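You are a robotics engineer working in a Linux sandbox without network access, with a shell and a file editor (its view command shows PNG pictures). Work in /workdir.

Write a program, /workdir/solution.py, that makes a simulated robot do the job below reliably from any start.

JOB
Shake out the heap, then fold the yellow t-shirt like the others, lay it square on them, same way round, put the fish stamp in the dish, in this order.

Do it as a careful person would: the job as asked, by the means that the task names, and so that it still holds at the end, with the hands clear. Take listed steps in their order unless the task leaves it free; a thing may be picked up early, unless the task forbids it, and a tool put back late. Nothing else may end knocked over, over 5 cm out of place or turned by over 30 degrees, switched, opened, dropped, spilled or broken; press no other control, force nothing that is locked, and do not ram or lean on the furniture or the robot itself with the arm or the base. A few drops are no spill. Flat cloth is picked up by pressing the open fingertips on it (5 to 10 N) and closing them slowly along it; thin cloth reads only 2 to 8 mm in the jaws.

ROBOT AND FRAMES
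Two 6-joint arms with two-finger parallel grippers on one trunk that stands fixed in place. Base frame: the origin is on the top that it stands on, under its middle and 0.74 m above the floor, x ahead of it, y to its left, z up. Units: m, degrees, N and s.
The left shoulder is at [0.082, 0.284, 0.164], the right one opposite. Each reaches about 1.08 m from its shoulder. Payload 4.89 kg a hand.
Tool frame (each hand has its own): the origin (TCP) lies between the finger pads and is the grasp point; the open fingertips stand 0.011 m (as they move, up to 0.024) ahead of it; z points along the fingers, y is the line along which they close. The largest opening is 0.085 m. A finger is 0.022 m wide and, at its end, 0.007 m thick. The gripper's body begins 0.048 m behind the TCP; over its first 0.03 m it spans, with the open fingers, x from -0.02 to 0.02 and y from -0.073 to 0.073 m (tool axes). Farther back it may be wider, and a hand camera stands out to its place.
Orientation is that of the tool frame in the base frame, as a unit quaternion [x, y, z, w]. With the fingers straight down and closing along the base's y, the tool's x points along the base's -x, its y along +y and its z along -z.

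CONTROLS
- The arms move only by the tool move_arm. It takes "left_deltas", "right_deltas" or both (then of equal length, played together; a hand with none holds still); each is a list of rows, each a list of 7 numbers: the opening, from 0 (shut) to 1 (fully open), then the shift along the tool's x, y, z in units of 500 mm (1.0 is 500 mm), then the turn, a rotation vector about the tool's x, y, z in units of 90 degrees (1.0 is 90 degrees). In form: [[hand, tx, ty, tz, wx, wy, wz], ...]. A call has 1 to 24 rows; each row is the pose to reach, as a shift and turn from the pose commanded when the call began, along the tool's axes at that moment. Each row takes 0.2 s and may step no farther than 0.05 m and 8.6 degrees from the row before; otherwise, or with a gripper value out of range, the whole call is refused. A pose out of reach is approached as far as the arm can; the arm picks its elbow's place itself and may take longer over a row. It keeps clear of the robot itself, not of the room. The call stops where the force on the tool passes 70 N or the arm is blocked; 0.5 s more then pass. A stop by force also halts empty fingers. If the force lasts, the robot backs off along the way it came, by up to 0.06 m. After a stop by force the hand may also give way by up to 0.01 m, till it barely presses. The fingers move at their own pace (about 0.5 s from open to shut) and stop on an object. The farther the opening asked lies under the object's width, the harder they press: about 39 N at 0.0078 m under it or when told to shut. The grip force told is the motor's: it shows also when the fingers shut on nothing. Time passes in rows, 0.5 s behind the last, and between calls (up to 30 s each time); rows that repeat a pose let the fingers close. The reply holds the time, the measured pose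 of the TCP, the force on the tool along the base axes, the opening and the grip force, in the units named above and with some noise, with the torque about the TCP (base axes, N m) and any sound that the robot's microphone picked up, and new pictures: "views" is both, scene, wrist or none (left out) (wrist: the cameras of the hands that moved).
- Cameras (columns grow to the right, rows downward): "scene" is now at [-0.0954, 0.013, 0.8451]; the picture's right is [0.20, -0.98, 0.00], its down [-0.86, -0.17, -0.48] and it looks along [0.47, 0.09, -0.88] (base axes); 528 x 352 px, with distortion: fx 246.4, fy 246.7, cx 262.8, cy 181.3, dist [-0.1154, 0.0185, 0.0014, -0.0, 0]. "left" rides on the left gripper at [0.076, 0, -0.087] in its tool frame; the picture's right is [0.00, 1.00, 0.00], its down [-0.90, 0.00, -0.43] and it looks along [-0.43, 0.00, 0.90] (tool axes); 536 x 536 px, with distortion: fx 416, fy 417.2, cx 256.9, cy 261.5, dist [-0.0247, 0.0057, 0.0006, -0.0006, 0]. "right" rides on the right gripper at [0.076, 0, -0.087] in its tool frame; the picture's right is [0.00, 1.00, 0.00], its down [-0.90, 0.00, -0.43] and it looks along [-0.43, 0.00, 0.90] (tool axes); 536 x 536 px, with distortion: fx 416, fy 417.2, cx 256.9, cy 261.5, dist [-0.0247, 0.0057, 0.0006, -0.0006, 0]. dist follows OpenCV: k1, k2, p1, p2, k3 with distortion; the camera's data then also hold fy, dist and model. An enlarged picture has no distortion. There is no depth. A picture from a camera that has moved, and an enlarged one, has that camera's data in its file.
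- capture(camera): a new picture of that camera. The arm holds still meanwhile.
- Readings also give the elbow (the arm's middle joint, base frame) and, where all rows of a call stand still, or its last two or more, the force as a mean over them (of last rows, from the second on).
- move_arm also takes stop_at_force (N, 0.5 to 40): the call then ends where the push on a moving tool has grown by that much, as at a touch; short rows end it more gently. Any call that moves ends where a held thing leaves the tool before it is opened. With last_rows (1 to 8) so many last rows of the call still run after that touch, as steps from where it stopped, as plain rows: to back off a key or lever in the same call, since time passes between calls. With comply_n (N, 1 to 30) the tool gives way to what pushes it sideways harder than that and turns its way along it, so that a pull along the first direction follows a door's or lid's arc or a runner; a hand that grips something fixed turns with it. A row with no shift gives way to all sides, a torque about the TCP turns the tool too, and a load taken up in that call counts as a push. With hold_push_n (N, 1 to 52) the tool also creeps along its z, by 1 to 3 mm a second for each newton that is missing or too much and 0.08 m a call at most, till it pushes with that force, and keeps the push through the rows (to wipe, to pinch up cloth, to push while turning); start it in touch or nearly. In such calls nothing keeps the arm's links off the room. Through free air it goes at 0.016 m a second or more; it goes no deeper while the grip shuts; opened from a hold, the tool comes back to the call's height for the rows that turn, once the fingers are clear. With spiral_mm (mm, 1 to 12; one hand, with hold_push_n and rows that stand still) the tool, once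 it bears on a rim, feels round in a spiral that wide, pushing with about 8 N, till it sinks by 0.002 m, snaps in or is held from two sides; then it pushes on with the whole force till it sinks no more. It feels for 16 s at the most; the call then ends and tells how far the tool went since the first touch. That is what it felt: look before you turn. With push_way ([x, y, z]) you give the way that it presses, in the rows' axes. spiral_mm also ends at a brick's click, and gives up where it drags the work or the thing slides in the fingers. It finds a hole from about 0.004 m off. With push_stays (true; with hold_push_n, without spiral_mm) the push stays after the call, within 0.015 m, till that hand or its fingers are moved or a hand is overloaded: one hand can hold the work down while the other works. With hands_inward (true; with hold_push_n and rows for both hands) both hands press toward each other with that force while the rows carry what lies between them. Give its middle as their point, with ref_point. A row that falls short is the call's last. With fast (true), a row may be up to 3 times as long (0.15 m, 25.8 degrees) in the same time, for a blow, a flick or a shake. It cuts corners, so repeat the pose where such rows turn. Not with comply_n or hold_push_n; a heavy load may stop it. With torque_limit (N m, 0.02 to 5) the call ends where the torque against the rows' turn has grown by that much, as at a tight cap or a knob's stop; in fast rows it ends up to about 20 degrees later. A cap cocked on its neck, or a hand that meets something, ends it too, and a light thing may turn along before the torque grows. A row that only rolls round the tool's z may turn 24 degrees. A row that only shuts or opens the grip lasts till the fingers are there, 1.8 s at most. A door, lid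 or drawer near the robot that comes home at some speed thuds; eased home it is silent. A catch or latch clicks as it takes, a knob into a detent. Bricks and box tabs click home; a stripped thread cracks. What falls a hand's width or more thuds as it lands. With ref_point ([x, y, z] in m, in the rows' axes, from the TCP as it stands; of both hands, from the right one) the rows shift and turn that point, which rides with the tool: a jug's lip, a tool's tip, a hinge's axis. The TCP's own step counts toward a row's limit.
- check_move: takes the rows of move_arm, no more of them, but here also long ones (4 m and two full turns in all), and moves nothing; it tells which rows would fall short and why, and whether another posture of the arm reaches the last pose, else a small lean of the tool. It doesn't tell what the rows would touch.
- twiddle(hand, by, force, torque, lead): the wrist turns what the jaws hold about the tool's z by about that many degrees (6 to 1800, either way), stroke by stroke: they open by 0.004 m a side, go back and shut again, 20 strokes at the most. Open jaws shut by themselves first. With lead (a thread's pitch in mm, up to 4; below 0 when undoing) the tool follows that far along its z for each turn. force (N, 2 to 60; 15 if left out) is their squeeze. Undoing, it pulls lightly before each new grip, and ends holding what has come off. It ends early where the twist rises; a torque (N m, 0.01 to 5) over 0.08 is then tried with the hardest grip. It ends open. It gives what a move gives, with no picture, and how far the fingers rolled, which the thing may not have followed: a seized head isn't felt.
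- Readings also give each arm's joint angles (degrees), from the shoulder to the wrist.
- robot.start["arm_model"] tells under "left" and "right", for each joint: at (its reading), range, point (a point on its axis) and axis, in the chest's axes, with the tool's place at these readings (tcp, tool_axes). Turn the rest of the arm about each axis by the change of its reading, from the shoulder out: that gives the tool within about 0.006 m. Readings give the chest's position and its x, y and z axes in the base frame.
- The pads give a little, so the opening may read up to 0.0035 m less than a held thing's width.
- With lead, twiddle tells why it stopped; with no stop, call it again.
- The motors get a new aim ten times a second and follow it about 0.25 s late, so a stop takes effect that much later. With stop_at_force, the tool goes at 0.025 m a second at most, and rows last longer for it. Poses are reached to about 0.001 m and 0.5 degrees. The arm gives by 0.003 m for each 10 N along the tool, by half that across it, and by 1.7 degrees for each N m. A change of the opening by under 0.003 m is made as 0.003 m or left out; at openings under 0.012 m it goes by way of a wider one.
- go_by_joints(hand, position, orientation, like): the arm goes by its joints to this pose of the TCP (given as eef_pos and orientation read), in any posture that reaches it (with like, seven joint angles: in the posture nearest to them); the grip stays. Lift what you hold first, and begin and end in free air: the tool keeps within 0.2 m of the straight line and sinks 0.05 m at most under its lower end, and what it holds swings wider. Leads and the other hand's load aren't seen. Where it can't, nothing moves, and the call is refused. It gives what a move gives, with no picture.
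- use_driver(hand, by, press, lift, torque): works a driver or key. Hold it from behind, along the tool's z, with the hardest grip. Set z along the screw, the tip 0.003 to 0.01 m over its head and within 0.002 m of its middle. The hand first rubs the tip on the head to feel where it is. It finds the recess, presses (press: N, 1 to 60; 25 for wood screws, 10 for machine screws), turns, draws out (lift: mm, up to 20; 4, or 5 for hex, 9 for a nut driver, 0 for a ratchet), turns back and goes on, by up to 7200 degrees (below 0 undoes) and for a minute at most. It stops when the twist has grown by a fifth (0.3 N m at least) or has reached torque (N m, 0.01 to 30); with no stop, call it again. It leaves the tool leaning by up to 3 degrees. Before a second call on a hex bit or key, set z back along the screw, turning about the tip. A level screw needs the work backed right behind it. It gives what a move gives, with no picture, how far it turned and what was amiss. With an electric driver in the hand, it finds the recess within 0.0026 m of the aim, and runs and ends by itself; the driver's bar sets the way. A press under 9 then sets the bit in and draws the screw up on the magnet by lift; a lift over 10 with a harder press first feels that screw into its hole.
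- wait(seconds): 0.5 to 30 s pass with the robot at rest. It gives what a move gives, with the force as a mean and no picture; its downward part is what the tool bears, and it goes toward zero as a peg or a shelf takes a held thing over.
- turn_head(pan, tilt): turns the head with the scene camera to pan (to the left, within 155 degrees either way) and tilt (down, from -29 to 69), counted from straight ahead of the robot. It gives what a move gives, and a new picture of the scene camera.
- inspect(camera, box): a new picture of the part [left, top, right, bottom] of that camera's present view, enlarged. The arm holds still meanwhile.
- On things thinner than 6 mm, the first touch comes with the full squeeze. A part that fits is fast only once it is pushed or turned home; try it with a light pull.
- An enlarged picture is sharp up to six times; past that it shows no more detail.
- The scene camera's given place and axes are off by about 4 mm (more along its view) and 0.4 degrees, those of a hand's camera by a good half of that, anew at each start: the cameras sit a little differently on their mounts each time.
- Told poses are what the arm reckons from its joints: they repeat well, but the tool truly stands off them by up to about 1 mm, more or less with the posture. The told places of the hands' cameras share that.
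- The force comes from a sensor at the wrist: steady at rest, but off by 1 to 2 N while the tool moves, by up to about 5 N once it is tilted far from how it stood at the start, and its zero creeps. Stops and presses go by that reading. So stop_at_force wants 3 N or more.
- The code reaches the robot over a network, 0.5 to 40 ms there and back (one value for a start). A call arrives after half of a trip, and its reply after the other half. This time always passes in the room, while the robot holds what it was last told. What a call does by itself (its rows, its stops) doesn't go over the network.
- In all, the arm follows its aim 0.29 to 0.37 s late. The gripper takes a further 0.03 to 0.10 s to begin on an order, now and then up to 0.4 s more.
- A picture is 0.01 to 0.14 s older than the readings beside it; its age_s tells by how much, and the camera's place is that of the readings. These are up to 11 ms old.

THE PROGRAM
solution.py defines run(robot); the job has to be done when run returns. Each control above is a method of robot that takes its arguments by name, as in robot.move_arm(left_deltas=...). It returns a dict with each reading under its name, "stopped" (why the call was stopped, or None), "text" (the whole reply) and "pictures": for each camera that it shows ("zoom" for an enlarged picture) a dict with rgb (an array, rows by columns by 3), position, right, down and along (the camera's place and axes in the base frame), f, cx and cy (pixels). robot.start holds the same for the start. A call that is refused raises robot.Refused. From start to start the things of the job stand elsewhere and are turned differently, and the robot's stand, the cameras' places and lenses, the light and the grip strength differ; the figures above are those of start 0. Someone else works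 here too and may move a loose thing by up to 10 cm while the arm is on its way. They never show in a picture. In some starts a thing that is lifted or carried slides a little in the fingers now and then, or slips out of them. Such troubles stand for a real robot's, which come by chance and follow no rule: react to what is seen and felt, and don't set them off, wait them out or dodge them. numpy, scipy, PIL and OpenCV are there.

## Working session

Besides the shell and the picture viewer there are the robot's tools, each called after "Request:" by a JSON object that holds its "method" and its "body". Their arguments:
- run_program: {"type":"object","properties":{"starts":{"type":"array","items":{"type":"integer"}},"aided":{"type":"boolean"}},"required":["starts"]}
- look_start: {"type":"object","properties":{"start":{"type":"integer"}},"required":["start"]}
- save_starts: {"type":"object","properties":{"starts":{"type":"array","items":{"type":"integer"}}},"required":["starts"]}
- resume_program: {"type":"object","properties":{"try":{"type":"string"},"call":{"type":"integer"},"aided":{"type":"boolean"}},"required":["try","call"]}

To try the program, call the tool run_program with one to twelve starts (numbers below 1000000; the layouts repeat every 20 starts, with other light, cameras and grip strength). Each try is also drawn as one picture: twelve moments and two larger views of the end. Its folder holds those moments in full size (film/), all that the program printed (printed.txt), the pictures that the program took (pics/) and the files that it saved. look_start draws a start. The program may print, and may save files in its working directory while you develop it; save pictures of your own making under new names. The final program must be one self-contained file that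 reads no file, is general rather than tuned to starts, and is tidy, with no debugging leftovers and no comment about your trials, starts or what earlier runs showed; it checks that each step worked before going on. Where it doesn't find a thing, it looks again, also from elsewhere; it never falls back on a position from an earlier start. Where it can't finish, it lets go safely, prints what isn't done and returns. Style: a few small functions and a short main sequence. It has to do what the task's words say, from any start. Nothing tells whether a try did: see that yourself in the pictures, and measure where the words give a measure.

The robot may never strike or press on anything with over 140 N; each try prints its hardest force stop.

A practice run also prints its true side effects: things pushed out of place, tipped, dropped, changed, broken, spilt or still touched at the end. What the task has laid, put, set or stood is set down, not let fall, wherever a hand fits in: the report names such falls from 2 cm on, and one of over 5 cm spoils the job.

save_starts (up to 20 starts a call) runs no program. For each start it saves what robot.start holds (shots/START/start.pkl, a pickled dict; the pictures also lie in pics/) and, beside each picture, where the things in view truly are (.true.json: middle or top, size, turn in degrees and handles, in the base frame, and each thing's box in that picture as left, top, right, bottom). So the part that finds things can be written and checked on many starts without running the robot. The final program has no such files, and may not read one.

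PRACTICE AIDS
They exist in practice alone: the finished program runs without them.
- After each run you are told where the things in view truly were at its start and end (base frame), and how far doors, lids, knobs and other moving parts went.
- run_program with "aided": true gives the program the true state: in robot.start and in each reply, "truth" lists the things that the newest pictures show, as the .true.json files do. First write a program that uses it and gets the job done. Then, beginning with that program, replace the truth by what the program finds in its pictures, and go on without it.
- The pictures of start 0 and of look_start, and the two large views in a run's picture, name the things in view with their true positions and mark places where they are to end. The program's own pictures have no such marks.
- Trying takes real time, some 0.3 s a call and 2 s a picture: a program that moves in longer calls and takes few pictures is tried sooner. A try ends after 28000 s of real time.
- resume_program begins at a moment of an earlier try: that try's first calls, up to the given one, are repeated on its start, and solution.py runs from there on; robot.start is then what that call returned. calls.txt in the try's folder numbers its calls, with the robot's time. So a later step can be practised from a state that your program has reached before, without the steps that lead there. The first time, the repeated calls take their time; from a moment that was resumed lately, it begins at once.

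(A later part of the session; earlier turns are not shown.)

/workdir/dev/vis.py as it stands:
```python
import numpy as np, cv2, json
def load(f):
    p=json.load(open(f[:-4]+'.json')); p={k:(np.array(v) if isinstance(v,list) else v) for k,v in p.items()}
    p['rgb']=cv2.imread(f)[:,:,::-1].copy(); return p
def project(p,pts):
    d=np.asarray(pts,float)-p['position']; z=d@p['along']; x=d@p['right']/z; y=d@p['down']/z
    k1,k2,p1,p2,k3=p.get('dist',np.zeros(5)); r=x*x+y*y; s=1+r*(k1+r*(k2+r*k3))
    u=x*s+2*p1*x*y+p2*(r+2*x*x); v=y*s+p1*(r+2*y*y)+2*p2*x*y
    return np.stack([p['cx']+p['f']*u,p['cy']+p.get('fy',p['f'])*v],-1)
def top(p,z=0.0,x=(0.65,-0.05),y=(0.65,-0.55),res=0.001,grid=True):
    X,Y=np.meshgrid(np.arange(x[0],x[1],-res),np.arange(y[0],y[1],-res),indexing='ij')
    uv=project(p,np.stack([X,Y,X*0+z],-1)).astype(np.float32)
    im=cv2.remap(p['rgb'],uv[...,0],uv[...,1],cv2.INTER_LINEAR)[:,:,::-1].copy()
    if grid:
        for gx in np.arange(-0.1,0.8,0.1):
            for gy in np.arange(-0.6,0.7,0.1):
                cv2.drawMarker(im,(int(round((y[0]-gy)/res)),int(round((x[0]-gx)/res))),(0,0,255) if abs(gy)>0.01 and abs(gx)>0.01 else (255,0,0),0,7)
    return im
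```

View /workdir/pics/m.png

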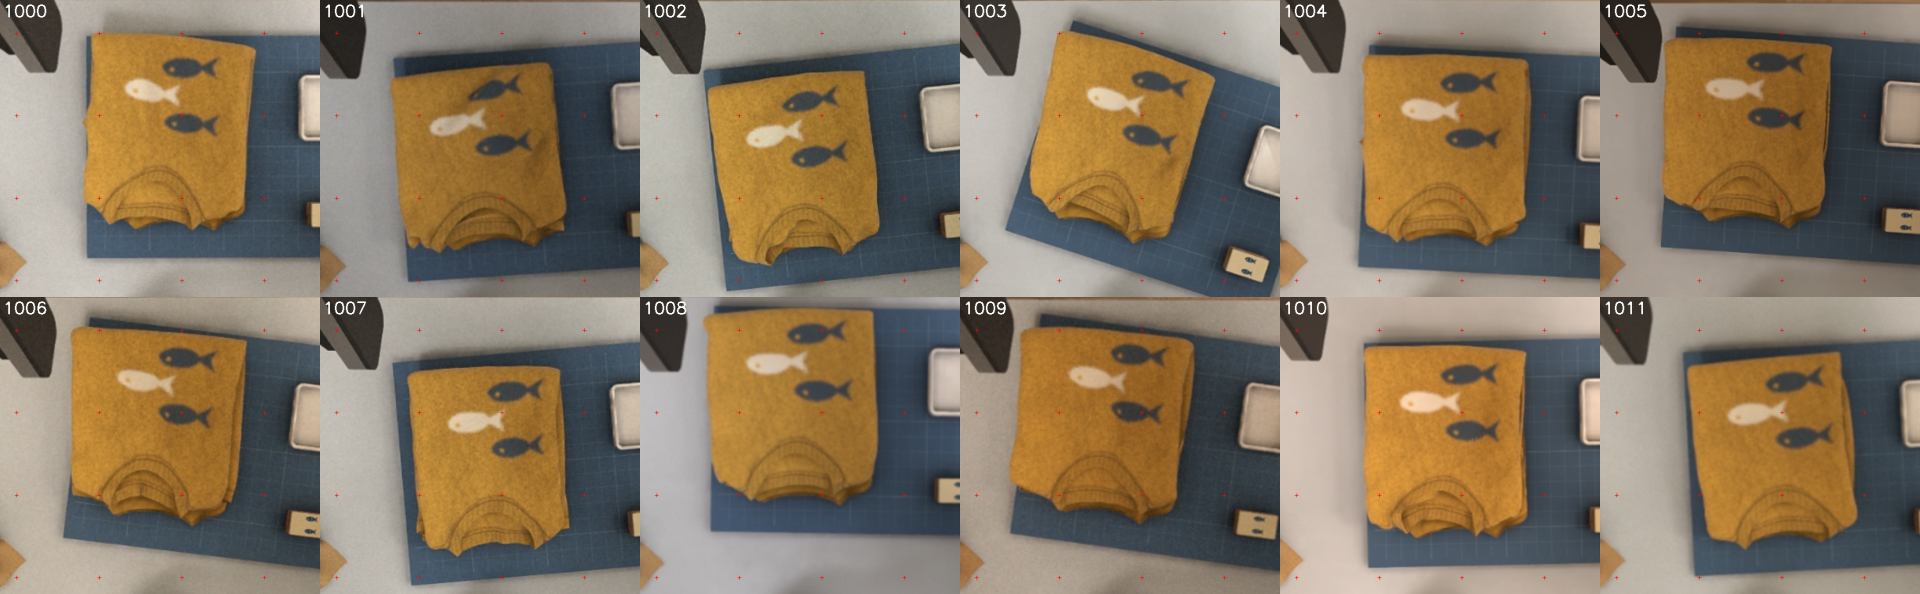

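```bash
cd /workdir; cmp dev/sol.py solution.py && wc solution.py; cat solution.py
```

```text
  640  3796 29581 solution.py
"""Shake out the yellow t-shirt, fold it onto its pile and put the fish stamp in the dish."""
from collections import namedtuple
from contextlib import suppress
from itertools import cycle, product

import cv2
import numpy as np
from scipy import ndimage
from scipy.spatial.transform import Rotation as Rot

HANDS = ("left", "right")
FINGER = 0.024      # shut fingertips ahead of the TCP
WRIST = 0.266       # wrist behind the fingertips
LAYER = 0.0007      # one layer of cloth in the jaws
CELL = 0.002        # cell size of the maps
GRID = np.stack(np.meshgrid(np.arange(0.05, 0.72, CELL), np.arange(-0.5, 0.66, CELL), indexing="ij"), -1)

Pile = namedtuple("Pile", "end frame fish")


class Failed(Exception):
    """A step did not work."""


def require(done, otherwise):
    if not done:
        raise Failed(otherwise)


# Geometry

def unit(v):
    return np.asarray(v, float) / np.linalg.norm(v)


def heading(v):
    return np.degrees(np.arctan2(v[1], v[0]))


def axes(v):
    """Rows: the direction of v and the direction to its left."""
    x, y = unit(v)
    return np.array([[x, y], [-y, x]])


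def span(points, along):
    """Right and left edge of a shape, cut across at the given first coordinate."""
    cut = points[abs(points[:, 0] - along) < 0.004, 1]
    return np.array([cut.min(), cut.max()]) if len(cut) else np.zeros(2)


def attitude(turn=0, trail=0, lean=0, spin=0):
    """Fingers down, spun about themselves, tipped to the left by lean and ahead by trail, then turned."""
    return Rot.from_euler("ZYX", [turn, -trail, lean], degrees=True) * Rot.from_euler("ZY", [spin, 180], degrees=True)


def pair(middle, z, width, turn=0, trail=0, leans=(0, 0)):
    """Both hands side by side, leaning toward each other, their jaws closing across the line between them."""
    half = Rot.from_euler("z", turn, degrees=True).apply([0, width / 2, 0])
    return {hand: ([*middle, z] + side * half, attitude(turn, ahead, -side * lean, -90 * side), None)
            for hand, side, ahead, lean in zip(HANDS, (1, -1), np.broadcast_to(trail, 2), leans)}


def pair_at(left, right, z=0, **options):
    return pair((left + right) / 2, z, np.linalg.norm(left - right), heading(left - right) - 90, **options)


# Motion

class Arms:
    """Moves the hands through waypoints {hand: (fingertip, rotation, opening)}; None keeps a value."""

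    def __init__(self, robot):
        self.robot, self.state = robot, robot.start
        self.base = {h: np.array(robot.start["arm_model"][h]["point"][0]) for h in HANDS}
        self.pose = {h: self.measured(h) for h in HANDS}

    def measured(self, hand):
        rot = Rot.from_quat(self.state[hand + "_orientation"])
        opening = 0 if self.state[hand + "_grasp_force"] > 2 else min(self.gap(hand) / 0.085, 1)
        return self.state[hand + "_eef_pos"] + rot.apply([0, 0, FINGER]), rot, opening

    def gap(self, hand):
        return self.state[hand + "_finger_gap"]

    def holds(self, hand, layers=1):
        return layers * LAYER <= self.gap(hand) < 0.016

    def apart(self):
        return np.linalg.norm(np.subtract(self.pose["left"][0], self.pose["right"][0]))

    def picture(self, hand):
        return self.robot.capture(camera=hand)["pictures"][hand]

    def track(self, hand, start, goal, count):
        """TCP poses along a leg. Near its own base the wrist leans out, to keep the elbow off the wall."""
        t = np.linspace(0, 1, count + 1)[:, None]
        tips = (1 - t) * start[0] + t * goal[0]
        middle = -40 if hand == "left" else 40
        ends = (Rot.concatenate([start[1], goal[1]]) * attitude(middle).inv()).as_euler("XYZ")
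        rots = Rot.from_euler("XYZ", (1 - t) * ends[0] + t * ends[1]) * attitude(middle)
        wrists = tips - rots.apply([0, 0, WRIST]) - self.base[hand]
        radius = np.hypot(wrists[:, :1], wrists[:, 1:2])
        lack = np.maximum(np.interp(wrists[:, 2:], [0.27, 0.41, 0.5], [0.285, 0.365, 0.39]) - radius, 0)
        rots = Rot.from_rotvec(np.cross([0, 0, 1], wrists) / radius * lack / WRIST) * rots
        return tips - rots.apply([0, 0, FINGER]), rots, (1 - t) * start[2] + t * goal[2]

    def go(self, *ways, step=0.045, **options):
        hands = [h for h in HANDS if any(h in way for way in ways)]
        legs = {h: [] for h in hands}
        for way in ways:
            goal = {h: [new if new is not None else old for new, old in zip(way.get(h, [None] * 3), self.pose[h])]
                    for h in hands}
            count = 1
            for h in hands:
                places, rots, _ = self.track(h, self.pose[h], goal[h], 30)
                pace = np.maximum(np.linalg.norm(np.diff(places, axis=0), axis=1) / step,
                                  np.degrees((rots[:-1].inv() * rots[1:]).magnitude()) / 8)
                count = max(count, int(np.ceil(30 * pace.max())))
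            for h in hands:
                first = 1 if legs[h] else 0
                legs[h].append([part[first:] for part in self.track(h, self.pose[h], goal[h], count)])
                self.pose[h] = goal[h]
        self.play({h: [join(parts) for join, parts in zip((np.vstack, Rot.concatenate, np.vstack), zip(*legs[h]))]
                   for h in hands}, options)

    def play(self, tracks, options):
        """Send the tracks as rows; fail where an arm is stopped or falls short."""
        length = len(next(iter(tracks.values()))[0]) - 1
        for first in range(0, length, 24):
            last = min(first + 24, length)
            rows = {}
            for hand, (places, rots, grips) in tracks.items():
                back, part = rots[first].inv(), slice(first + 1, last + 1)
                shifts = back.apply(places[part] - places[first]) / 0.5
                turns = (back * rots[part]).as_rotvec(degrees=True) / 90
                rows[hand + "_deltas"] = np.hstack([grips[part].clip(0, 1), shifts, turns]).tolist()
            try:
                self.state = self.robot.move_arm(**rows, **options)
            except self.robot.Refused as why:
                self.state = {**self.state, "stopped": f"a move was refused ({why})"}
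            short = any(np.linalg.norm(tracks[h][0][last] - self.state[h + "_eef_pos"]) > 0.012 for h in tracks)
            if short or self.state["stopped"]:
                self.pose.update({h: self.measured(h) for h in tracks})
                require("stop_at_force" in options, self.state["stopped"] or "a pose was out of reach")
                return

    def shifted(self, shift=(0, 0, 0)):
        return {h: (tip + np.array(shift), None, None) for h, (tip, _, _) in self.pose.items()}


def check_hold(arms, layers=1):
    require(all(arms.holds(h, layers) for h in HANDS), "a hand does not hold the shirt")


def pinch(arms, spots, opening=0.45, clear=0.06, layers=2, sweep=0):
    """Press the open fingertips on the cloth and close them slowly along it.

    A hand that gets too little tries again, and one that soft cloth has stopped early squeezes again.
    With sweep 1 the front fingers stand still while the rear ones gather the edge; with -1 the other way round."""
    def pose(hand, z, grip):
        tip, rot, _ = spots[hand]
        ahead = (sweep if hand == "left" else -sweep) * 0.0425 * np.clip(grip - 0.18, 0, opening - 0.18)
        return tip + [*rot.apply([0, ahead, 0])[:2], z + 0.009 * abs(rot.apply([1, 0, 0])[2])], rot, grip

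    def way(z, grip, hands):
        return {h: pose(h, z, grip) for h in hands}
    empty = HANDS
    for wide in np.minimum(opening + np.array([0, 0.12, 0.24]), 1):
        arms.go(way(clear, wide, empty), way(0.02, wide, empty))
        grips = wide, wide, *np.linspace(wide, 0.18, 5), 0
        with suppress(Failed):
            arms.go(way(0.008, wide, empty), *[way(-0.001 - 0.012 * grip ** 2.5, grip, empty) for grip in grips])
        weak = [h for h in empty if arms.holds(h) and arms.state[h + "_grasp_force"] < 10]
        if weak:
            arms.go(way(0.001, 0.04, weak))
            arms.go(way(0.003, 0, weak))
        empty = [h for h in empty if not arms.holds(h, layers)]
        if not empty:
            return
        arms.go(way(0.003, 0.3, empty))
    raise Failed("the cloth does not come into the fingers")


def let_go(arms, brush=(0, 0), rise=0.028):
    """Open and leave; on the first rise the fingertips swing out by brush, to lay the pinched edge down."""
    def way(part, z):
        shift = np.array([*brush, 0]) * part
        swing = Rot.from_rotvec(np.cross(shift, [0, 0, 1.25 / WRIST]))
        return {h: (tip + shift + [0, 0, z], swing * rot, 0.35) for h, (tip, rot, _) in arms.pose.items()}
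    arms.go(way(0.15, 0.004), way(0.25, 0.43 * rise), way(0.5, 0.71 * rise), way(0.75, 0.86 * rise), way(1, rise),
            way(1, 0.04), way(0.4, 0.075))


def stand_clear(arms, shift=(0, 0, 0)):
    """Raise both hands, so that the right camera overlooks the table and the left one the board."""
    way = {"left": (np.add([0.36, 0.38, 0.40], shift), attitude(trail=-18), 1),
           "right": (np.add([0.42, -0.1, 0.47], shift), attitude(trail=-17), 1)}
    if any(np.linalg.norm(arms.pose[h][0] - way[h][0]) > 0.001 for h in HANDS):
        arms.go(way, way)


# Vision

def pixels(picture, points):
    ray = points - picture["position"]
    x, y = (ray @ picture[axis] / (ray @ picture["along"]) for axis in ("right", "down"))
    k1, k2 = picture["dist"][:2]
    r = x * x + y * y
    bend = 1 + k1 * r + k2 * r * r
    return np.float32(picture["cx"] + picture["f"] * x * bend), np.float32(picture["cy"] + picture["fy"] * y * bend)


def warmth(rgb):
    """How yellow each pixel is: the table reads 0, the board -0.2, wood 0.25 and the shirts over 0.55."""
    smooth = cv2.GaussianBlur(np.float32(rgb), (0, 0), 0.8) + 4
    value = np.log(smooth[..., 1] / smooth[..., 2])
    grey = value[(value > 0.02) & (value < 0.22)]
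    return value - (np.median(grey) if len(grey) else 0.1)


def patches(mask):
    """The patches of a map, holes filled, as arrays of points, the largest first."""
    labels = ndimage.label(ndimage.binary_opening(mask))[0]
    large = np.flatnonzero(np.bincount(labels[labels > 0]) > 100)
    return sorted((GRID[ndimage.binary_fill_holes(labels == k)] for k in large), key=len, reverse=True)


def warmth_map(picture, z):
    """The picture's warmth, drawn on the level plane at height z."""
    return cv2.remap(warmth(picture["rgb"]), *pixels(picture, np.insert(GRID, 2, z, axis=2)), cv2.INTER_LINEAR)


def surveys(arms, hand, z=0.0):
    """Warmth maps at height z from that hand's camera, each from another place."""
    for shift in ((0, 0, 0), (0.04, -0.05, 0), (0.04, 0.05, 0)):
        stand_clear(arms, shift)
        yield warmth_map(arms.picture(hand), z)


def find_room(arms):
    """The table's far edge (x) and the board's near border (y)."""
    board = next(filter(None, (patches(warm < -0.1) for warm in surveys(arms, "left", 0.009))), None)
    require(board, "the board is not in view")
    for warm in surveys(arms, "right"):
        floor = (warm > 0.14)[:, 100:300].mean(1) > 0.9
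        if floor.any():
            return GRID[floor.argmax(), 0, 0], board[0][:, 1].min()
    raise Failed("the table's edge is not in view")


def find_cloth(arms, hand, z=0.0):
    """Points of the largest yellow thing in view, and the middles of the fishes printed on it."""
    for warm in surveys(arms, hand, z):
        yellow = warm > 0.42
        found = patches(yellow)
        if found and len(found[0]) * CELL ** 2 > 0.01:
            inside = np.zeros_like(yellow)
            inside[tuple(np.rint((found[0] - GRID[0, 0]) / CELL).astype(int).T)] = True
            return found[0], [fish.mean(0) for fish in patches(inside & ~yellow)]
    raise Failed("no yellow cloth is in view")


def hull(points, tolerance=0.002):
    return np.float64(cv2.approxPolyDP(cv2.convexHull(np.float32(points)), tolerance, True)[:, 0])


def in_reach(a, b):
    """Far to the right, the arms would meet over two spots that lie behind one another."""
    return a[1] + b[1] > -0.46 or abs(a[1] - b[1]) > abs(a[0] - b[0])


def choose_tips(cloth, rule):
    """Two tips: those farthest apart, the foremost and the farthest from it, or the ends of a side as long as a hem."""
    tips, corners = hull(cloth), hull(cloth, 0.02)
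    pairs, length = {"farthest": (product(tips, tips), 1),
                     "foremost": (product([tips[tips[:, 0].argmax()]], tips), 1),
                     "side": (zip(corners, np.roll(corners, 1, axis=0)), 0.3)}[rule]
    return min(pairs, key=lambda ends: (not in_reach(*ends), abs(np.linalg.norm(ends[0] - ends[1]) - length)))


def find_hem(cloth):
    """Two points near the ends of the hem, a straight edge between two square corners, or None."""
    corners, best = hull(cloth, 0.012), (0.02, None)
    for a, b in zip(corners, np.roll(corners, 1, axis=0)):
        if np.linalg.norm(b - a) < 0.15:
            continue
        frame = axes([b[1] - a[1], a[0] - b[0]])
        local = (cloth - a) @ frame.T
        sides = np.array([span(local, depth) for depth in (0.025, 0.05, 0.08, 0.11)])
        across = np.linspace(sides[0, 0] + 0.015, sides[0, 1] - 0.015, 12)
        depth = np.array([span(local[:, ::-1], v)[0] for v in across])
        line = np.polyval(np.polyfit(across, depth, 1), across)
        widths = sides[:, 1] - sides[:, 0]
        flaw = max(np.ptp(depth - line), np.ptp(widths) / 2, np.ptp(sides.mean(1)) / 2)
        if 0.298 < widths[0] < 0.35 and flaw < best[0]:
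            best = flaw, a + np.c_[line, across][[0, -1]] @ frame
    return best[1]


def print_faces_robot(arms, middle):
    """Whether the head camera sees the print on the shirt that hangs over the given place."""
    scene = arms.robot.turn_head(pan=0, tilt=55)["pictures"]["scene"]
    u, v = pixels(scene, np.array([[middle[0], middle[1] + y, z] for y in (-0.22, 0.22) for z in (-0.05, 0.45)]))
    box = [int(u.min()), max(int(v.min()), 0), int(u.max()), int(v.max())]
    yellow = warmth(arms.robot.inspect(camera="scene", box=box)["pictures"]["zoom"]["rgb"]) > 0.42
    shirt = ndimage.binary_fill_holes(ndimage.binary_opening(yellow, iterations=2))
    return (shirt & ~yellow).sum() > 0.008 * shirt.sum()


# The shirt

def shake(arms):
    up, down = arms.shifted((0, 0, 0.07)), arms.shifted()
    arms.go(*[up, up, down, down] * 2, step=0.14, fast=True)
    check_hold(arms)


def take(arms, spots, clear):
    """Pinch two spots; where they lie behind one another, the wrists lean apart."""
    left, right = sorted(spots, key=lambda spot: -spot @ [0.17, 1])
    lean = np.interp(abs(heading(left - right) - 90), [35, 70], [0, 12])
    pinch(arms, pair_at(left, right, leans=(lean, lean)), clear=clear)


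def draw_in(arms, width, edge, y):
    """Let the held cloth hang beyond the table's edge, draw it in over the edge and let go."""
    arms.go(pair((edge + 0.07, y), 0.31, width), pair((edge + 0.05, y), 0.125, width),
            pair((edge - 0.08, y), 0.037, width, trail=-20), pair((edge - 0.335, y), 0.02, width, trail=-30))
    let_go(arms)


def spread(arms, tips, edge, y):
    """Take the cloth by two tips, stretch and shake it, and lay it out."""
    inward = 0.02 * unit(tips[1] - tips[0])
    take(arms, (tips[0] + inward, tips[1] - inward), clear=0.12)
    apart = arms.apart()
    arms.go(arms.shifted((0, 0, 0.15)), pair((edge - 0.06, y), 0.36, apart - 0.01))
    for wider, step in ((max(0.42, apart), 0.045), (0.535, 0.0025)):
        if not arms.state["stopped"]:
            arms.go(pair((edge - 0.06, y), 0.36, wider), step=step, stop_at_force=3)
    check_hold(arms)
    width = arms.apart() - 0.02
    arms.go(pair((edge - 0.02, y), 0.36, width))
    shake(arms)
    draw_in(arms, width, edge, y)


def lay_flat(arms, hem, edge, border):
    """Hang the shirt from its hem, shake it and lay it print down along the table, the hem toward the board."""
    take(arms, hem, clear=0.06)
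    width, x, end = arms.apart() - 0.003, edge - 0.222, min(border - 0.05, 0.1)
    arms.go(pair((edge - 0.14, -0.08), 0.23, width), pair((edge - 0.15, -0.07), 0.45, width))
    shake(arms)
    way = -1 if print_faces_robot(arms, (edge - 0.15, -0.07)) else 1

    def along(behind, z, trail):
        trails, leans = -way * trail * np.array([1, 0.7])[::way], (-trail / 4, 0)[::way]
        return pair((x, end - behind), z, width, 90 * way, trails, leans)
    arms.go(pair((edge - 0.13, -0.08), 0.45, width, 45 * way, -25 * way), along(0.32, 0.45, 50),
            along(0.46, 0.435, 60), along(0.40, 0.375, 60), along(0.22, 0.185, 45),
            along(0.065, 0.038, 25), along(0.03, 0.02, 14), along(0, 0.006, 8))
    check_hold(arms)
    let_go(arms)


def shirt_frame(cloth, half=None):
    """The middle of the collar end, axes from there to the other end, and the cloth in them.

    The middle line runs through the collar and at half from the near edge; without half, midway between both edges."""
    origin = np.mean([cloth[np.argmax(cloth @ [slant, -1])] for slant in (-0.25, 0.25)], axis=0)
    y = cloth[:, 1].max() - 0.05
    near, far = span(cloth[:, ::-1], y)
    if half is None:
        half, origin[0] = (far - near) / 2, span(cloth[:, ::-1], origin[1] + 0.045).mean()
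    frame = axes([near + half, y] - origin)
    return origin, frame, (cloth - origin) @ frame.T


def check_shape(arms, length, width, z, sleeves=0):
    """The shirt on the table, which has to lie print down at the given size, with so many sleeves standing out."""
    cloth, fishes = find_cloth(arms, "right", z)
    local = shirt_frame(cloth)[2]
    end = local[:, 0].max()
    widths = np.array([np.ptp(span(local, at)) for at in (end - 0.14, end - 0.03)])
    overall = np.ptp(local[:, 1]) - 0.06 * sleeves
    require(not fishes and abs(end - length) < 0.02 and abs(widths - width).max() < 0.028
            and abs(overall - width) < 0.028 * (1 + sleeves), "the shirt does not lie straight")
    return cloth


def fold_over(arms, spots, goals, opening, sweep=0):
    """Pinch two spots and carry them over in an arc to their goals."""
    pinch(arms, spots, opening, sweep=sweep)

    def way(done, rise):
        return {h: (a + done * (b - a) + [0, 0, rise * np.linalg.norm(b - a) / 2],
                    first * (first.inv() * last) ** done, None)
                for h, (a, first, _), (b, last, _) in zip(HANDS, spots.values(), goals.values())}
    arms.go(way(0.18, 0.55), way(0.5, 0.85), way(0.82, 0.55), way(1, 0), step=0.03)
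    check_hold(arms)


def fold_side(arms, cloth, side, edge):
    """Fold hem corner and sleeve over: the far ones (side 1) or the near ones (side -1)."""
    origin, frame, _ = shirt_frame(cloth, 0.16)
    frame[1] *= -side
    local = (cloth[cloth[:, 0] < edge] - origin) @ frame.T
    outer = span(local, local[:, 0].max() - 0.04)[1]
    corner = [span(local[:, ::-1], outer - 0.015)[1] - 0.017, outer - 0.007]
    top = local[local[:, 0] < 0.18]
    sleeve = top[np.argmax(top @ [-0.3, 1])] + [0.004, -0.01]
    spots = np.array([corner, sleeve])
    goals = np.c_[spots[:, 0], [0.198, 0.208] - spots[:, 1]]
    leans = (5, 10 * side - 10)
    fold_over(arms, pair_at(*(origin + spots @ frame), leans=leans),
              pair_at(*(origin + goals @ frame), 0.012, trail=side * 25, leans=leans), 0.35)
    let_go(arms)


def fold_in_half(arms, cloth):
    """Bring the hem up to just under the shoulders."""
    origin, frame, local = shirt_frame(cloth)
    across = span(local, local[:, 0].max() - 0.03) + [0.018, -0.018]
    spots = np.c_[[span(local[:, ::-1], v)[1] - 0.014 for v in across], across]
    goals = np.c_[[0.058, 0.058], across - across.mean() - 0.004]
    fold_over(arms, pair_at(*(origin + spots @ frame), trail=3, leans=(8, 18)),
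              pair_at(*(origin + goals @ frame), 0.022, trail=(-5, -20), leans=(22, -8)), 0.38, sweep=-1)
    let_go(arms, -0.045 * frame[0])


def find_pile(arms):
    """The top shirt's folded end (its middle), axes from its collar to there, and the fish next to the collar."""
    cloth, fishes = find_cloth(arms, "left", 0.04)
    require(fishes, "no print shows on the pile")
    box = cv2.boxPoints(cv2.minAreaRect(np.float32(cloth)))
    axis = max(box[1] - box[0], box[2] - box[1], key=np.linalg.norm)
    frame = axes(axis * np.sign((np.mean(fishes, axis=0) - box.mean(0)) @ axis))
    local = cloth @ frame.T
    end = local[:, 0].max()
    return Pile([end, span(local, end - 0.1).mean()] @ frame, frame, min(fishes, key=frame[0].dot))


def on_pile(pile, near, z, trail, width):
    """Both hands over the pile, the given way from its folded end toward its collar."""
    return pair(pile.end + [-near, 0.003] @ pile.frame, z, width, heading(pile.frame[0]), trail, (13, 12 + trail / 5))


def stack(arms, cloth, pile, bite=0.053, width=0.148):
    """Lift the folded shirt by its shoulders and hem together and turn it over onto the pile, the folded end first."""
    origin, frame, local = shirt_frame(cloth)
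    middle, hang = origin + [bite, span(local, 0.05).mean()] @ frame, local[:, 0].max() - bite - 0.008
    pinch(arms, pair(middle, 0, width, heading(-frame[0]), -8, (20, -8)), bite / 0.085 + 0.04, layers=7, sweep=1)
    arms.go(arms.shifted((*frame[0] * 0.01, 0.05)), pair(origin + 0.2 * frame[0], 0.23, width, -80, -8, (20, 0)))
    check_hold(arms, layers=6)
    arms.go(pair((0.45, 0.1), 0.3, width, -45, 0, (18, 12)), on_pile(pile, -0.025, hang + 0.09, 25, width))
    check_hold(arms)
    arms.go(on_pile(pile, -0.025, hang + 0.055, 25, width), on_pile(pile, hang / 2 - 0.012, hang / 2 + 0.065, 0, width),
            on_pile(pile, 0.202 - bite, 0.07, -30, width), step=0.025)
    let_go(arms, -0.048 * pile.frame[0], 0.014)
    stand_clear(arms)


def stroke(arms, pile, *points):
    """Run the open left fingers along points given as: way from the pile's folded end, way to its left, height."""
    points = [(*points[0][:2], 0.115), *points, points[-1], (*points[-1][:2], 0.115)]
    arms.go(*[{"left": ([*(pile.end + [-near, side] @ pile.frame), z], attitude(heading(pile.frame[0]), -20), 0.75)}
              for near, side, z in points])


def print_offset(fishes, pile):
    """How far ahead and to the left of the pile's print that of the laid shirt lies."""
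    return pile.frame @ (min(fishes, key=pile.frame[0].dot, default=pile.end) - pile.fish)


def smooth(arms, pile):
    """Stroke the collar out, draw the top half back until its print lies like the pile's, and flatten the rest."""
    stroke(arms, pile, (0.135, 0, 0.085), (0.175, 0, 0.076), (0.215, 0, 0.072))
    for _ in range(3):
        ahead, left = print_offset(find_cloth(arms, "left", 0.07)[1], pile)
        if not 0.004 < ahead < 0.06:
            break
        stroke(arms, pile, *[(0.158 - ahead, left / 2, z) for z in (0.075, 0.056, 0.056)], *[(0.17, 0, 0.056)] * 2)
    for side in (-1, 1):
        stroke(arms, pile, (0.15, side * 0.03, 0.074), (0.185, side * 0.038, 0.069), (0.22, side * 0.045, 0.066))
    for near in (0.12, 0.085, 0.05, 0.018):
        stroke(arms, pile, (near, 0, 0.072), (near, 0, 0.066))


def check_pile(arms, pile):
    """The shirt's edges and print have to lie where the pile's do; if they do not, it is taken up again."""
    cloth, fishes = find_cloth(arms, "left", 0.064)
    local = (cloth - pile.end) @ pile.frame.T
    off = np.array([local.min(0), local.max(0)]) - [[-0.229, -0.095], [0, 0.095]]
    if max(abs(off).max(), abs(print_offset(fishes, pile)).max()) > 0.025:
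        pinch(arms, on_pile(pile, 0.16, 0.053, -20, 0.15), 0.5)
        arms.go(arms.shifted((0.04, -0.08, 0.25)))
        raise Failed("the shirt does not lie square on the pile")


def shake_out(arms, edge, border, rules):
    """Spread the cloth until its hem shows, then lay it flat."""
    cloth = find_cloth(arms, "right")[0]
    for _ in range(8):
        on_table = cloth[(cloth[:, 0] < edge) & (cloth[:, 1] < border - 0.01)]
        require(len(on_table) > 100, "the shirt is not on the free table")
        spread(arms, choose_tips(on_table, next(rules)), edge, border - 0.26)
        cloth = find_cloth(arms, "right")[0]
        hem = find_hem(cloth)
        if hem is not None and hem[:, 0].max() < edge - 0.005 and in_reach(*hem):
            return lay_flat(arms, hem, edge, border)
    raise Failed("the hem does not show")


def put_back(arms, edge, y):
    """Lay what the hands may still carry on the free table, and let go."""
    height = arms.pose["left"][0][2]
    if height < 0.05 or all(grip for _, _, grip in arms.pose.values()):
        return let_go(arms)
    width = arms.apart() if all(arms.holds(h) for h in HANDS) else 0.17
    arms.go(arms.shifted((0, 0, max(0.25 - height, 0))), pair((edge - 0.12, y), 0.42, width))
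    draw_in(arms, width, edge, y)


def fold_shirt(arms, rounds=5):
    edge, border = find_room(arms)
    rules = cycle(["farthest", "foremost", "foremost", "foremost", "side", "foremost"])
    for _ in range(rounds):
        try:
            shake_out(arms, edge, border, rules)
            fold_side(arms, check_shape(arms, 0.438, 0.32, 0, sleeves=2), 1, edge)
            fold_side(arms, check_shape(arms, 0.436, 0.252, 0.005, sleeves=1), -1, edge)
            fold_in_half(arms, check_shape(arms, 0.436, 0.188, 0.005))
            cloth, pile = check_shape(arms, 0.23, 0.19, 0.015), find_pile(arms)
            stack(arms, cloth, pile)
            smooth(arms, pile)
            return check_pile(arms, pile)
        except Failed as why:
            print(f"Starting the shirt again: {why}.")
            with suppress(Failed):
                put_back(arms, edge, border - 0.26)
    raise Failed("no attempt at the shirt worked")


# The stamp

def find_box(mask, size):
    """Middle and heading of the patch that has the given length and width, or None."""
    best = (0.014, None)
    for patch in patches(mask):
        box = cv2.boxPoints(cv2.minAreaRect(np.float32(patch)))
        sides = sorted((box[1] - box[0], box[2] - box[1]), key=np.linalg.norm, reverse=True)
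        flaw = abs(np.linalg.norm(sides, axis=1) - size).max()
        if flaw < best[0] and len(patch) * CELL ** 2 > 0.5 * np.prod(size):
            best = flaw, (box.mean(0), heading(sides[0]))
    return best[1]


def find_stamp(picture):
    warm = warmth_map(picture, 0.03)
    shirts = ndimage.binary_fill_holes(ndimage.binary_closing(warm > 0.5, iterations=10))
    free = ~ndimage.binary_dilation(shirts, iterations=2)
    masks = (ndimage.binary_closing(warm > level, iterations=2) & free for level in (0.15, 0.1, 0.2, 0.05))
    return next(filter(None, (find_box(mask, (0.05, 0.033)) for mask in masks)), None)


def find_dish(picture):
    return find_box(warmth_map(picture, 0.023) > -0.05, (0.084, 0.069))


def dish_is_at(picture, dish):
    """Whether the dish still hides the board at that place."""
    board = ndimage.binary_opening(warmth_map(picture, 0.023) < -0.1, iterations=4)
    turn = np.radians(dish[1])
    local = (GRID[board] - dish[0]) @ axes([np.cos(turn), np.sin(turn)]).T
    return (abs(local) > [0.032, 0.025]).any(1).all()


def find_stamp_and_dish(arms):
    for x, y in ((0.37, 0.2), (0.32, 0.14), (0.44, 0.16), (0.37, 0.27)):
        way = {"left": ([x, y, 0.27], attitude(trail=-22), 1)}
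        arms.go(way, way)
        picture = arms.picture("left")
        found = find_stamp(picture), find_dish(picture)
        if all(found):
            return found
    raise Failed("the stamp or the dish is not in view")


def move_stamp(arms, stamp, dish, by_ends):
    """Take the stamp by its sides or ends, carry it low and set it in the dish, or back if the dish has gone."""
    width = 0.05 if by_ends else 0.03

    def over(box, z, gap=None):
        turn = (box[1] + 90 * by_ends + 115) % 180 - 115
        return {"left": (np.array([*box[0], z]), attitude(turn, -34), gap and gap / 0.085)}
    arms.go(*[over(stamp, 0.08, width + 0.02)] * 2)
    seen = find_stamp(arms.picture("left"))
    require(seen and np.linalg.norm(seen[0] - stamp[0]) < 0.015, "the stamp has been moved")
    arms.go(over(seen, 0.08), over(seen, 0.052))
    arms.go(over(seen, 0.019), stop_at_force=5)
    require(not arms.state["stopped"], "the fingers met something beside the stamp")
    arms.go(over(seen, 0.019, 0))
    require(abs(arms.gap("left") - width) < 0.008, "the stamp is not in the hand")
    arms.go(over(seen, 0.048), over(seen, 0.048), over(dish, 0.048), step=0.03)
    goal = dish if dish_is_at(arms.picture("left"), dish) else seen
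    arms.go(over(goal, 0.048), step=0.03)
    arms.go(over(goal, 0.016), step=0.003, stop_at_force=4)
    arms.go({"left": (None, None, (width + 0.009) / 0.085)})
    arms.go(over(goal, 0.1))


def put_stamp(arms):
    by_ends = False
    for _ in range(8):
        stamp, dish = find_stamp_and_dish(arms)
        if np.linalg.norm(stamp[0] - dish[0]) < 0.012:
            return
        try:
            move_stamp(arms, stamp, dish, by_ends)
        except Failed as why:
            print(f"Trying the stamp again: {why}.")
            if arms.state["stopped"]:
                by_ends = not by_ends
            wider = min(arms.gap("left") / 0.085 + 0.12, 1)
            arms.go({"left": (None, None, wider)}, {"left": (arms.pose["left"][0] + [0, 0, 0.06], None, None)})
    raise Failed("the stamp does not stay in the dish")


def run(robot):
    arms = Arms(robot)
    undone = ["folding the shirt onto the pile", "putting the stamp in the dish"]
    try:
        fold_shirt(arms)
        undone.pop(0)
        put_stamp(arms)
    except Failed as why:
        print(f"Stopped because {why}. Not done: {' and '.join(undone)}.")
    with suppress(Failed):
        stand_clear(arms)
```

```bash
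cd /workdir; cat runs/032_start1007/printed.txt; cut -c1-200 runs/032_start1007/calls.txt | head -220; ls runs/032_start1007
```

```text
Starting the shirt again: the cloth does not come into the fingers.
1 2.7 s move_arm
2 2.7 s capture
3 2.8 s capture
4 2.8 s capture
5 7.3 s move_arm
6 10.6 s move_arm
7 13.2 s move_arm
8 18.4 s move_arm
9 20.5 s move_arm
10 21.5 s move_arm
11 23.7 s move_arm
12 28.8 s move_arm
13 31.7 s move_arm
14 35.0 s move_arm
15 35.0 s capture
16 38.7 s move_arm
17 41.8 s move_arm
18 44.6 s move_arm
19 46.8 s move_arm
20 48.0 s turn_head
21 48.0 s inspect
22 53.5 s move_arm
23 56.5 s move_arm
24 58.5 s move_arm
25 64.0 s move_arm
26 64.8 s move_arm
27 64.8 s capture
28 68.3 s move_arm
29 71.8 s move_arm
30 73.3 s move_arm
31 74.5 s move_arm
32 82.3 s move_arm
33 83.7 s move_arm
34 84.6 s move_arm
35 87.6 s move_arm
36 89.6 s move_arm
37 93.9 s move_arm
38 93.9 s capture
39 98.2 s move_arm
40 107.0 s move_arm
41 110.2 s move_arm
42 112.2 s move_arm
43 115.9 s move_arm
44 115.9 s capture
45 122.0 s move_arm
46 129.4 s move_arm
47 130.8 s move_arm
48 131.7 s move_arm
49 136.1 s move_arm
50 138.2 s move_arm
51 143.6 s move_arm
52 143.6 s capture
53 143.7 s capture
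54 149.3 s move_arm
55 152.6 s move_arm
56 153.4 s move_arm
57 154.6 s move_arm
58 157.5 s move_arm
59 159.0 s move_arm
60 160.4 s move_arm
61 167.7 s move_arm
62 169.2 s move_arm
63 170.6 s move_arm
64 172.0 s move_arm
65 174.1 s move_arm
66 179.5 s move_arm
67 179.5 s capture
68 184.8 s move_arm
69 192.3 s move_arm
70 193.8 s move_arm
71 195.2 s move_arm
72 198.2 s move_arm
73 200.1 s move_arm
74 201.8 s move_arm
75 204.9 s move_arm
76 209.1 s move_arm
77 211.2 s move_arm
78 214.4 s move_arm
79 214.4 s capture
80 219.7 s move_arm
81 227.5 s move_arm
82 228.9 s move_arm
83 230.4 s move_arm
84 233.5 s move_arm
85 235.8 s move_arm
86 237.5 s move_arm
87 239.9 s move_arm
88 245.0 s move_arm
89 247.0 s move_arm
90 250.3 s move_arm
91 250.3 s capture
92 255.4 s move_arm
93 263.6 s move_arm
94 264.4 s move_arm
95 265.2 s move_arm
96 269.5 s move_arm
97 271.9 s move_arm
98 272.7 s move_arm
99 275.8 s move_arm
100 280.1 s move_arm
101 282.1 s move_arm
102 285.4 s move_arm
103 285.4 s capture
104 290.9 s move_arm
105 294.5 s move_arm
106 298.3 s move_arm
107 300.6 s move_arm
108 301.6 s turn_head
109 301.6 s inspect
110 307.1 s move_arm
111 309.9 s move_arm
112 312.0 s move_arm
113 317.4 s move_arm
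114 317.4 s capture
115 320.9 s move_arm
116 329.4 s move_arm
117 330.9 s move_arm
118 331.7 s move_arm
119 333.9 s move_arm
120 336.0 s move_arm
121 339.8 s move_arm
122 339.9 s capture
123 344.3 s move_arm
124 351.8 s move_arm
125 353.3 s move_arm
126 354.7 s move_arm
127 358.2 s move_arm
128 360.2 s move_arm
129 363.9 s move_arm
130 363.9 s capture
131 369.4 s move_arm
132 370.2 s move_arm
133 377.5 s move_arm
134 378.9 s move_arm
135 380.4 s move_arm
136 384.6 s move_arm
137 386.7 s move_arm
138 392.1 s move_arm
139 392.9 s move_arm
140 393.0 s capture
141 393.0 s capture
142 398.6 s move_arm
143 405.9 s move_arm
144 408.1 s move_arm
145 412.1 s move_arm
146 415.2 s move_arm
147 417.4 s move_arm
148 420.8 s move_arm
149 424.1 s move_arm
150 426.3 s move_arm
151 426.3 s capture
152 430.1 s move_arm
153 432.4 s move_arm
154 432.4 s capture
155 435.7 s move_arm
156 438.2 s move_arm
157 440.4 s move_arm
158 442.2 s move_arm
159 444.1 s move_arm
160 445.9 s move_arm
161 448.2 s move_arm
162 448.2 s capture
163 450.1 s move_arm
164 450.1 s capture
165 453.5 s move_arm
166 453.6 s capture
167 454.7 s move_arm
168 456.6 s move_arm
169 458.3 s move_arm
170 461.9 s move_arm
171 461.9 s capture
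172 462.8 s move_arm
173 465.5 s move_arm
174 466.5 s move_arm
175 467.6 s move_arm
176 469.2 s move_arm
177 469.2 s capture
178 471.2 s move_arm
calls.txt
film
film.png
pics
printed.txt
solution.py
```

```bash
cd /workdir; ls runs/032_start1007/pics runs/032_start1007/film; cat dev/show.py; cat dev/fin.py; for d in runs/032_*; do echo $d $(wc -l < $d/calls.txt) $(tail -1 $d/calls.txt); done
```

```text
runs/032_start1007/film:
00_0s.png
01_24s.png
02_47s.png
03_64s.png
04_94s.png
05_129s.png
06_158s.png
07_205s.png
08_264s.png
09_321s.png
10_399s.png
11_471s.png

runs/032_start1007/pics:
000_left.json
000_left.png
000_right.json
000_right.png
000_scene.json
000_scene.png
002_left.json
002_left.png
003_right.json
003_right.png
004_right.json
004_right.png
021_right.json
021_right.png
028_scene.json
028_scene.png
029_zoom.json
029_zoom.png
038_right.json
038_right.png
053_right.json
053_right.png
061_right.json
061_right.png
072_right.json
072_right.png
073_left.json
073_left.png
091_right.json
091_right.png
105_right.json
105_right.png
120_right.json
120_right.png
134_right.json
134_right.png
140_scene.json
140_scene.png
141_zoom.json
141_zoom.png
146_right.json
146_right.png
156_right.json
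156_right.png
165_right.json
165_right.png
176_right.json
176_right.png
177_left.json
177_left.png
189_left.json
189_left.png
192_left.json
192_left.png
201_left.json
201_left.png
203_left.json
203_left.png
205_left.json
205_left.png
210_left.json
210_left.png
217_left.json
217_left.png
"""show.py RUN 'r2,r3,l-1' cols width [starts]"""
from vis import *; from mos import mosaic; import glob,sys,re
ims=[]
for d in sorted(glob.glob(f'/workdir/runs/{sys.argv[1]}*'),key=lambda d:(d[14:17],int(re.search(r'start(\d+)',d)[1]))):
    k=re.search(r'start(\d+)',d)[1]
    if len(sys.argv)>5 and k not in sys.argv[5].split(','): continue
    for w in sys.argv[2].split(','):
        fs=[f for f in sorted(glob.glob(d+'/pics/*_'+{'r':'right','l':'left','z':'zoom','s':'scene'}[w[0].lower()]+'.png')) if '/000_' not in f]
        try: fs=eval('fs[%s]'%w[1:])
        except IndexError: continue
        for f in ([fs] if isinstance(fs,str) else fs):
            im=top(load(f),x=(0.66,0.12),y=(0.2,-0.38),res=0.001) if w[0]=='r' else top(load(f),z=0.06,x=(0.54,0.18),y=(0.62,0.233),res=0.000667) if w[0]=='l' else cv2.imread(f)
            cv2.putText(im,k+':'+f.split('/')[-1][:3],(5,30),0,1,(255,0,0),2); ims.append(im)
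mosaic(ims,'/workdir/pics/m.png',int(sys.argv[3]),int(sys.argv[4]))
"""fin.py RUN [cols width]: last survey picture of the left camera"""
from vis import *; from mos import mosaic; import glob,sys,re
ims=[]
for d in sorted(glob.glob(f'/workdir/runs/{sys.argv[1]}*'),key=lambda d:int(re.search(r'start(\d+)',d)[1])):
    fs=[f for f in sorted(glob.glob(d+'/pics/*_left.png')) if '/000_' not in f and load(f)['position'][2]>0.48]
    im=top(load(fs[-1]),z=0.06,x=(0.54,0.18),y=(0.62,0.233),res=0.000667); cv2.putText(im,re.search(r'start(\d+)',d)[1],(5,30),0,1,(255,255,255),2); ims.append(im)
mosaic(ims,'/workdir/pics/m.png',*(map(int,sys.argv[2:4]) if len(sys.argv)>2 else (6,320)))
runs/032_start1000 86 86 204.5 s move_arm
runs/032_start1001 87 87 209.5 s move_arm
runs/032_start1002 90 90 211.3 s move_arm
runs/032_start1003 95 95 232.2 s move_arm
runs/032_start1004 92 92 222.2 s move_arm
runs/032_start1005 93 93 231.2 s move_arm
runs/032_start1006 93 93 230.0 s move_arm
runs/032_start1007 178 178 471.2 s move_arm
runs/032_start1008 90 90 221.2 s move_arm
runs/032_start1009 91 91 231.1 s move_arm
runs/032_start1010 90 90 221.0 s move_arm
runs/032_start1011 93 93 217.7 s move_arm
```

```bash
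cd /workdir; python3 dev/show.py 032 'r0:15' 5 380 1007
```

```text
(no output)
```

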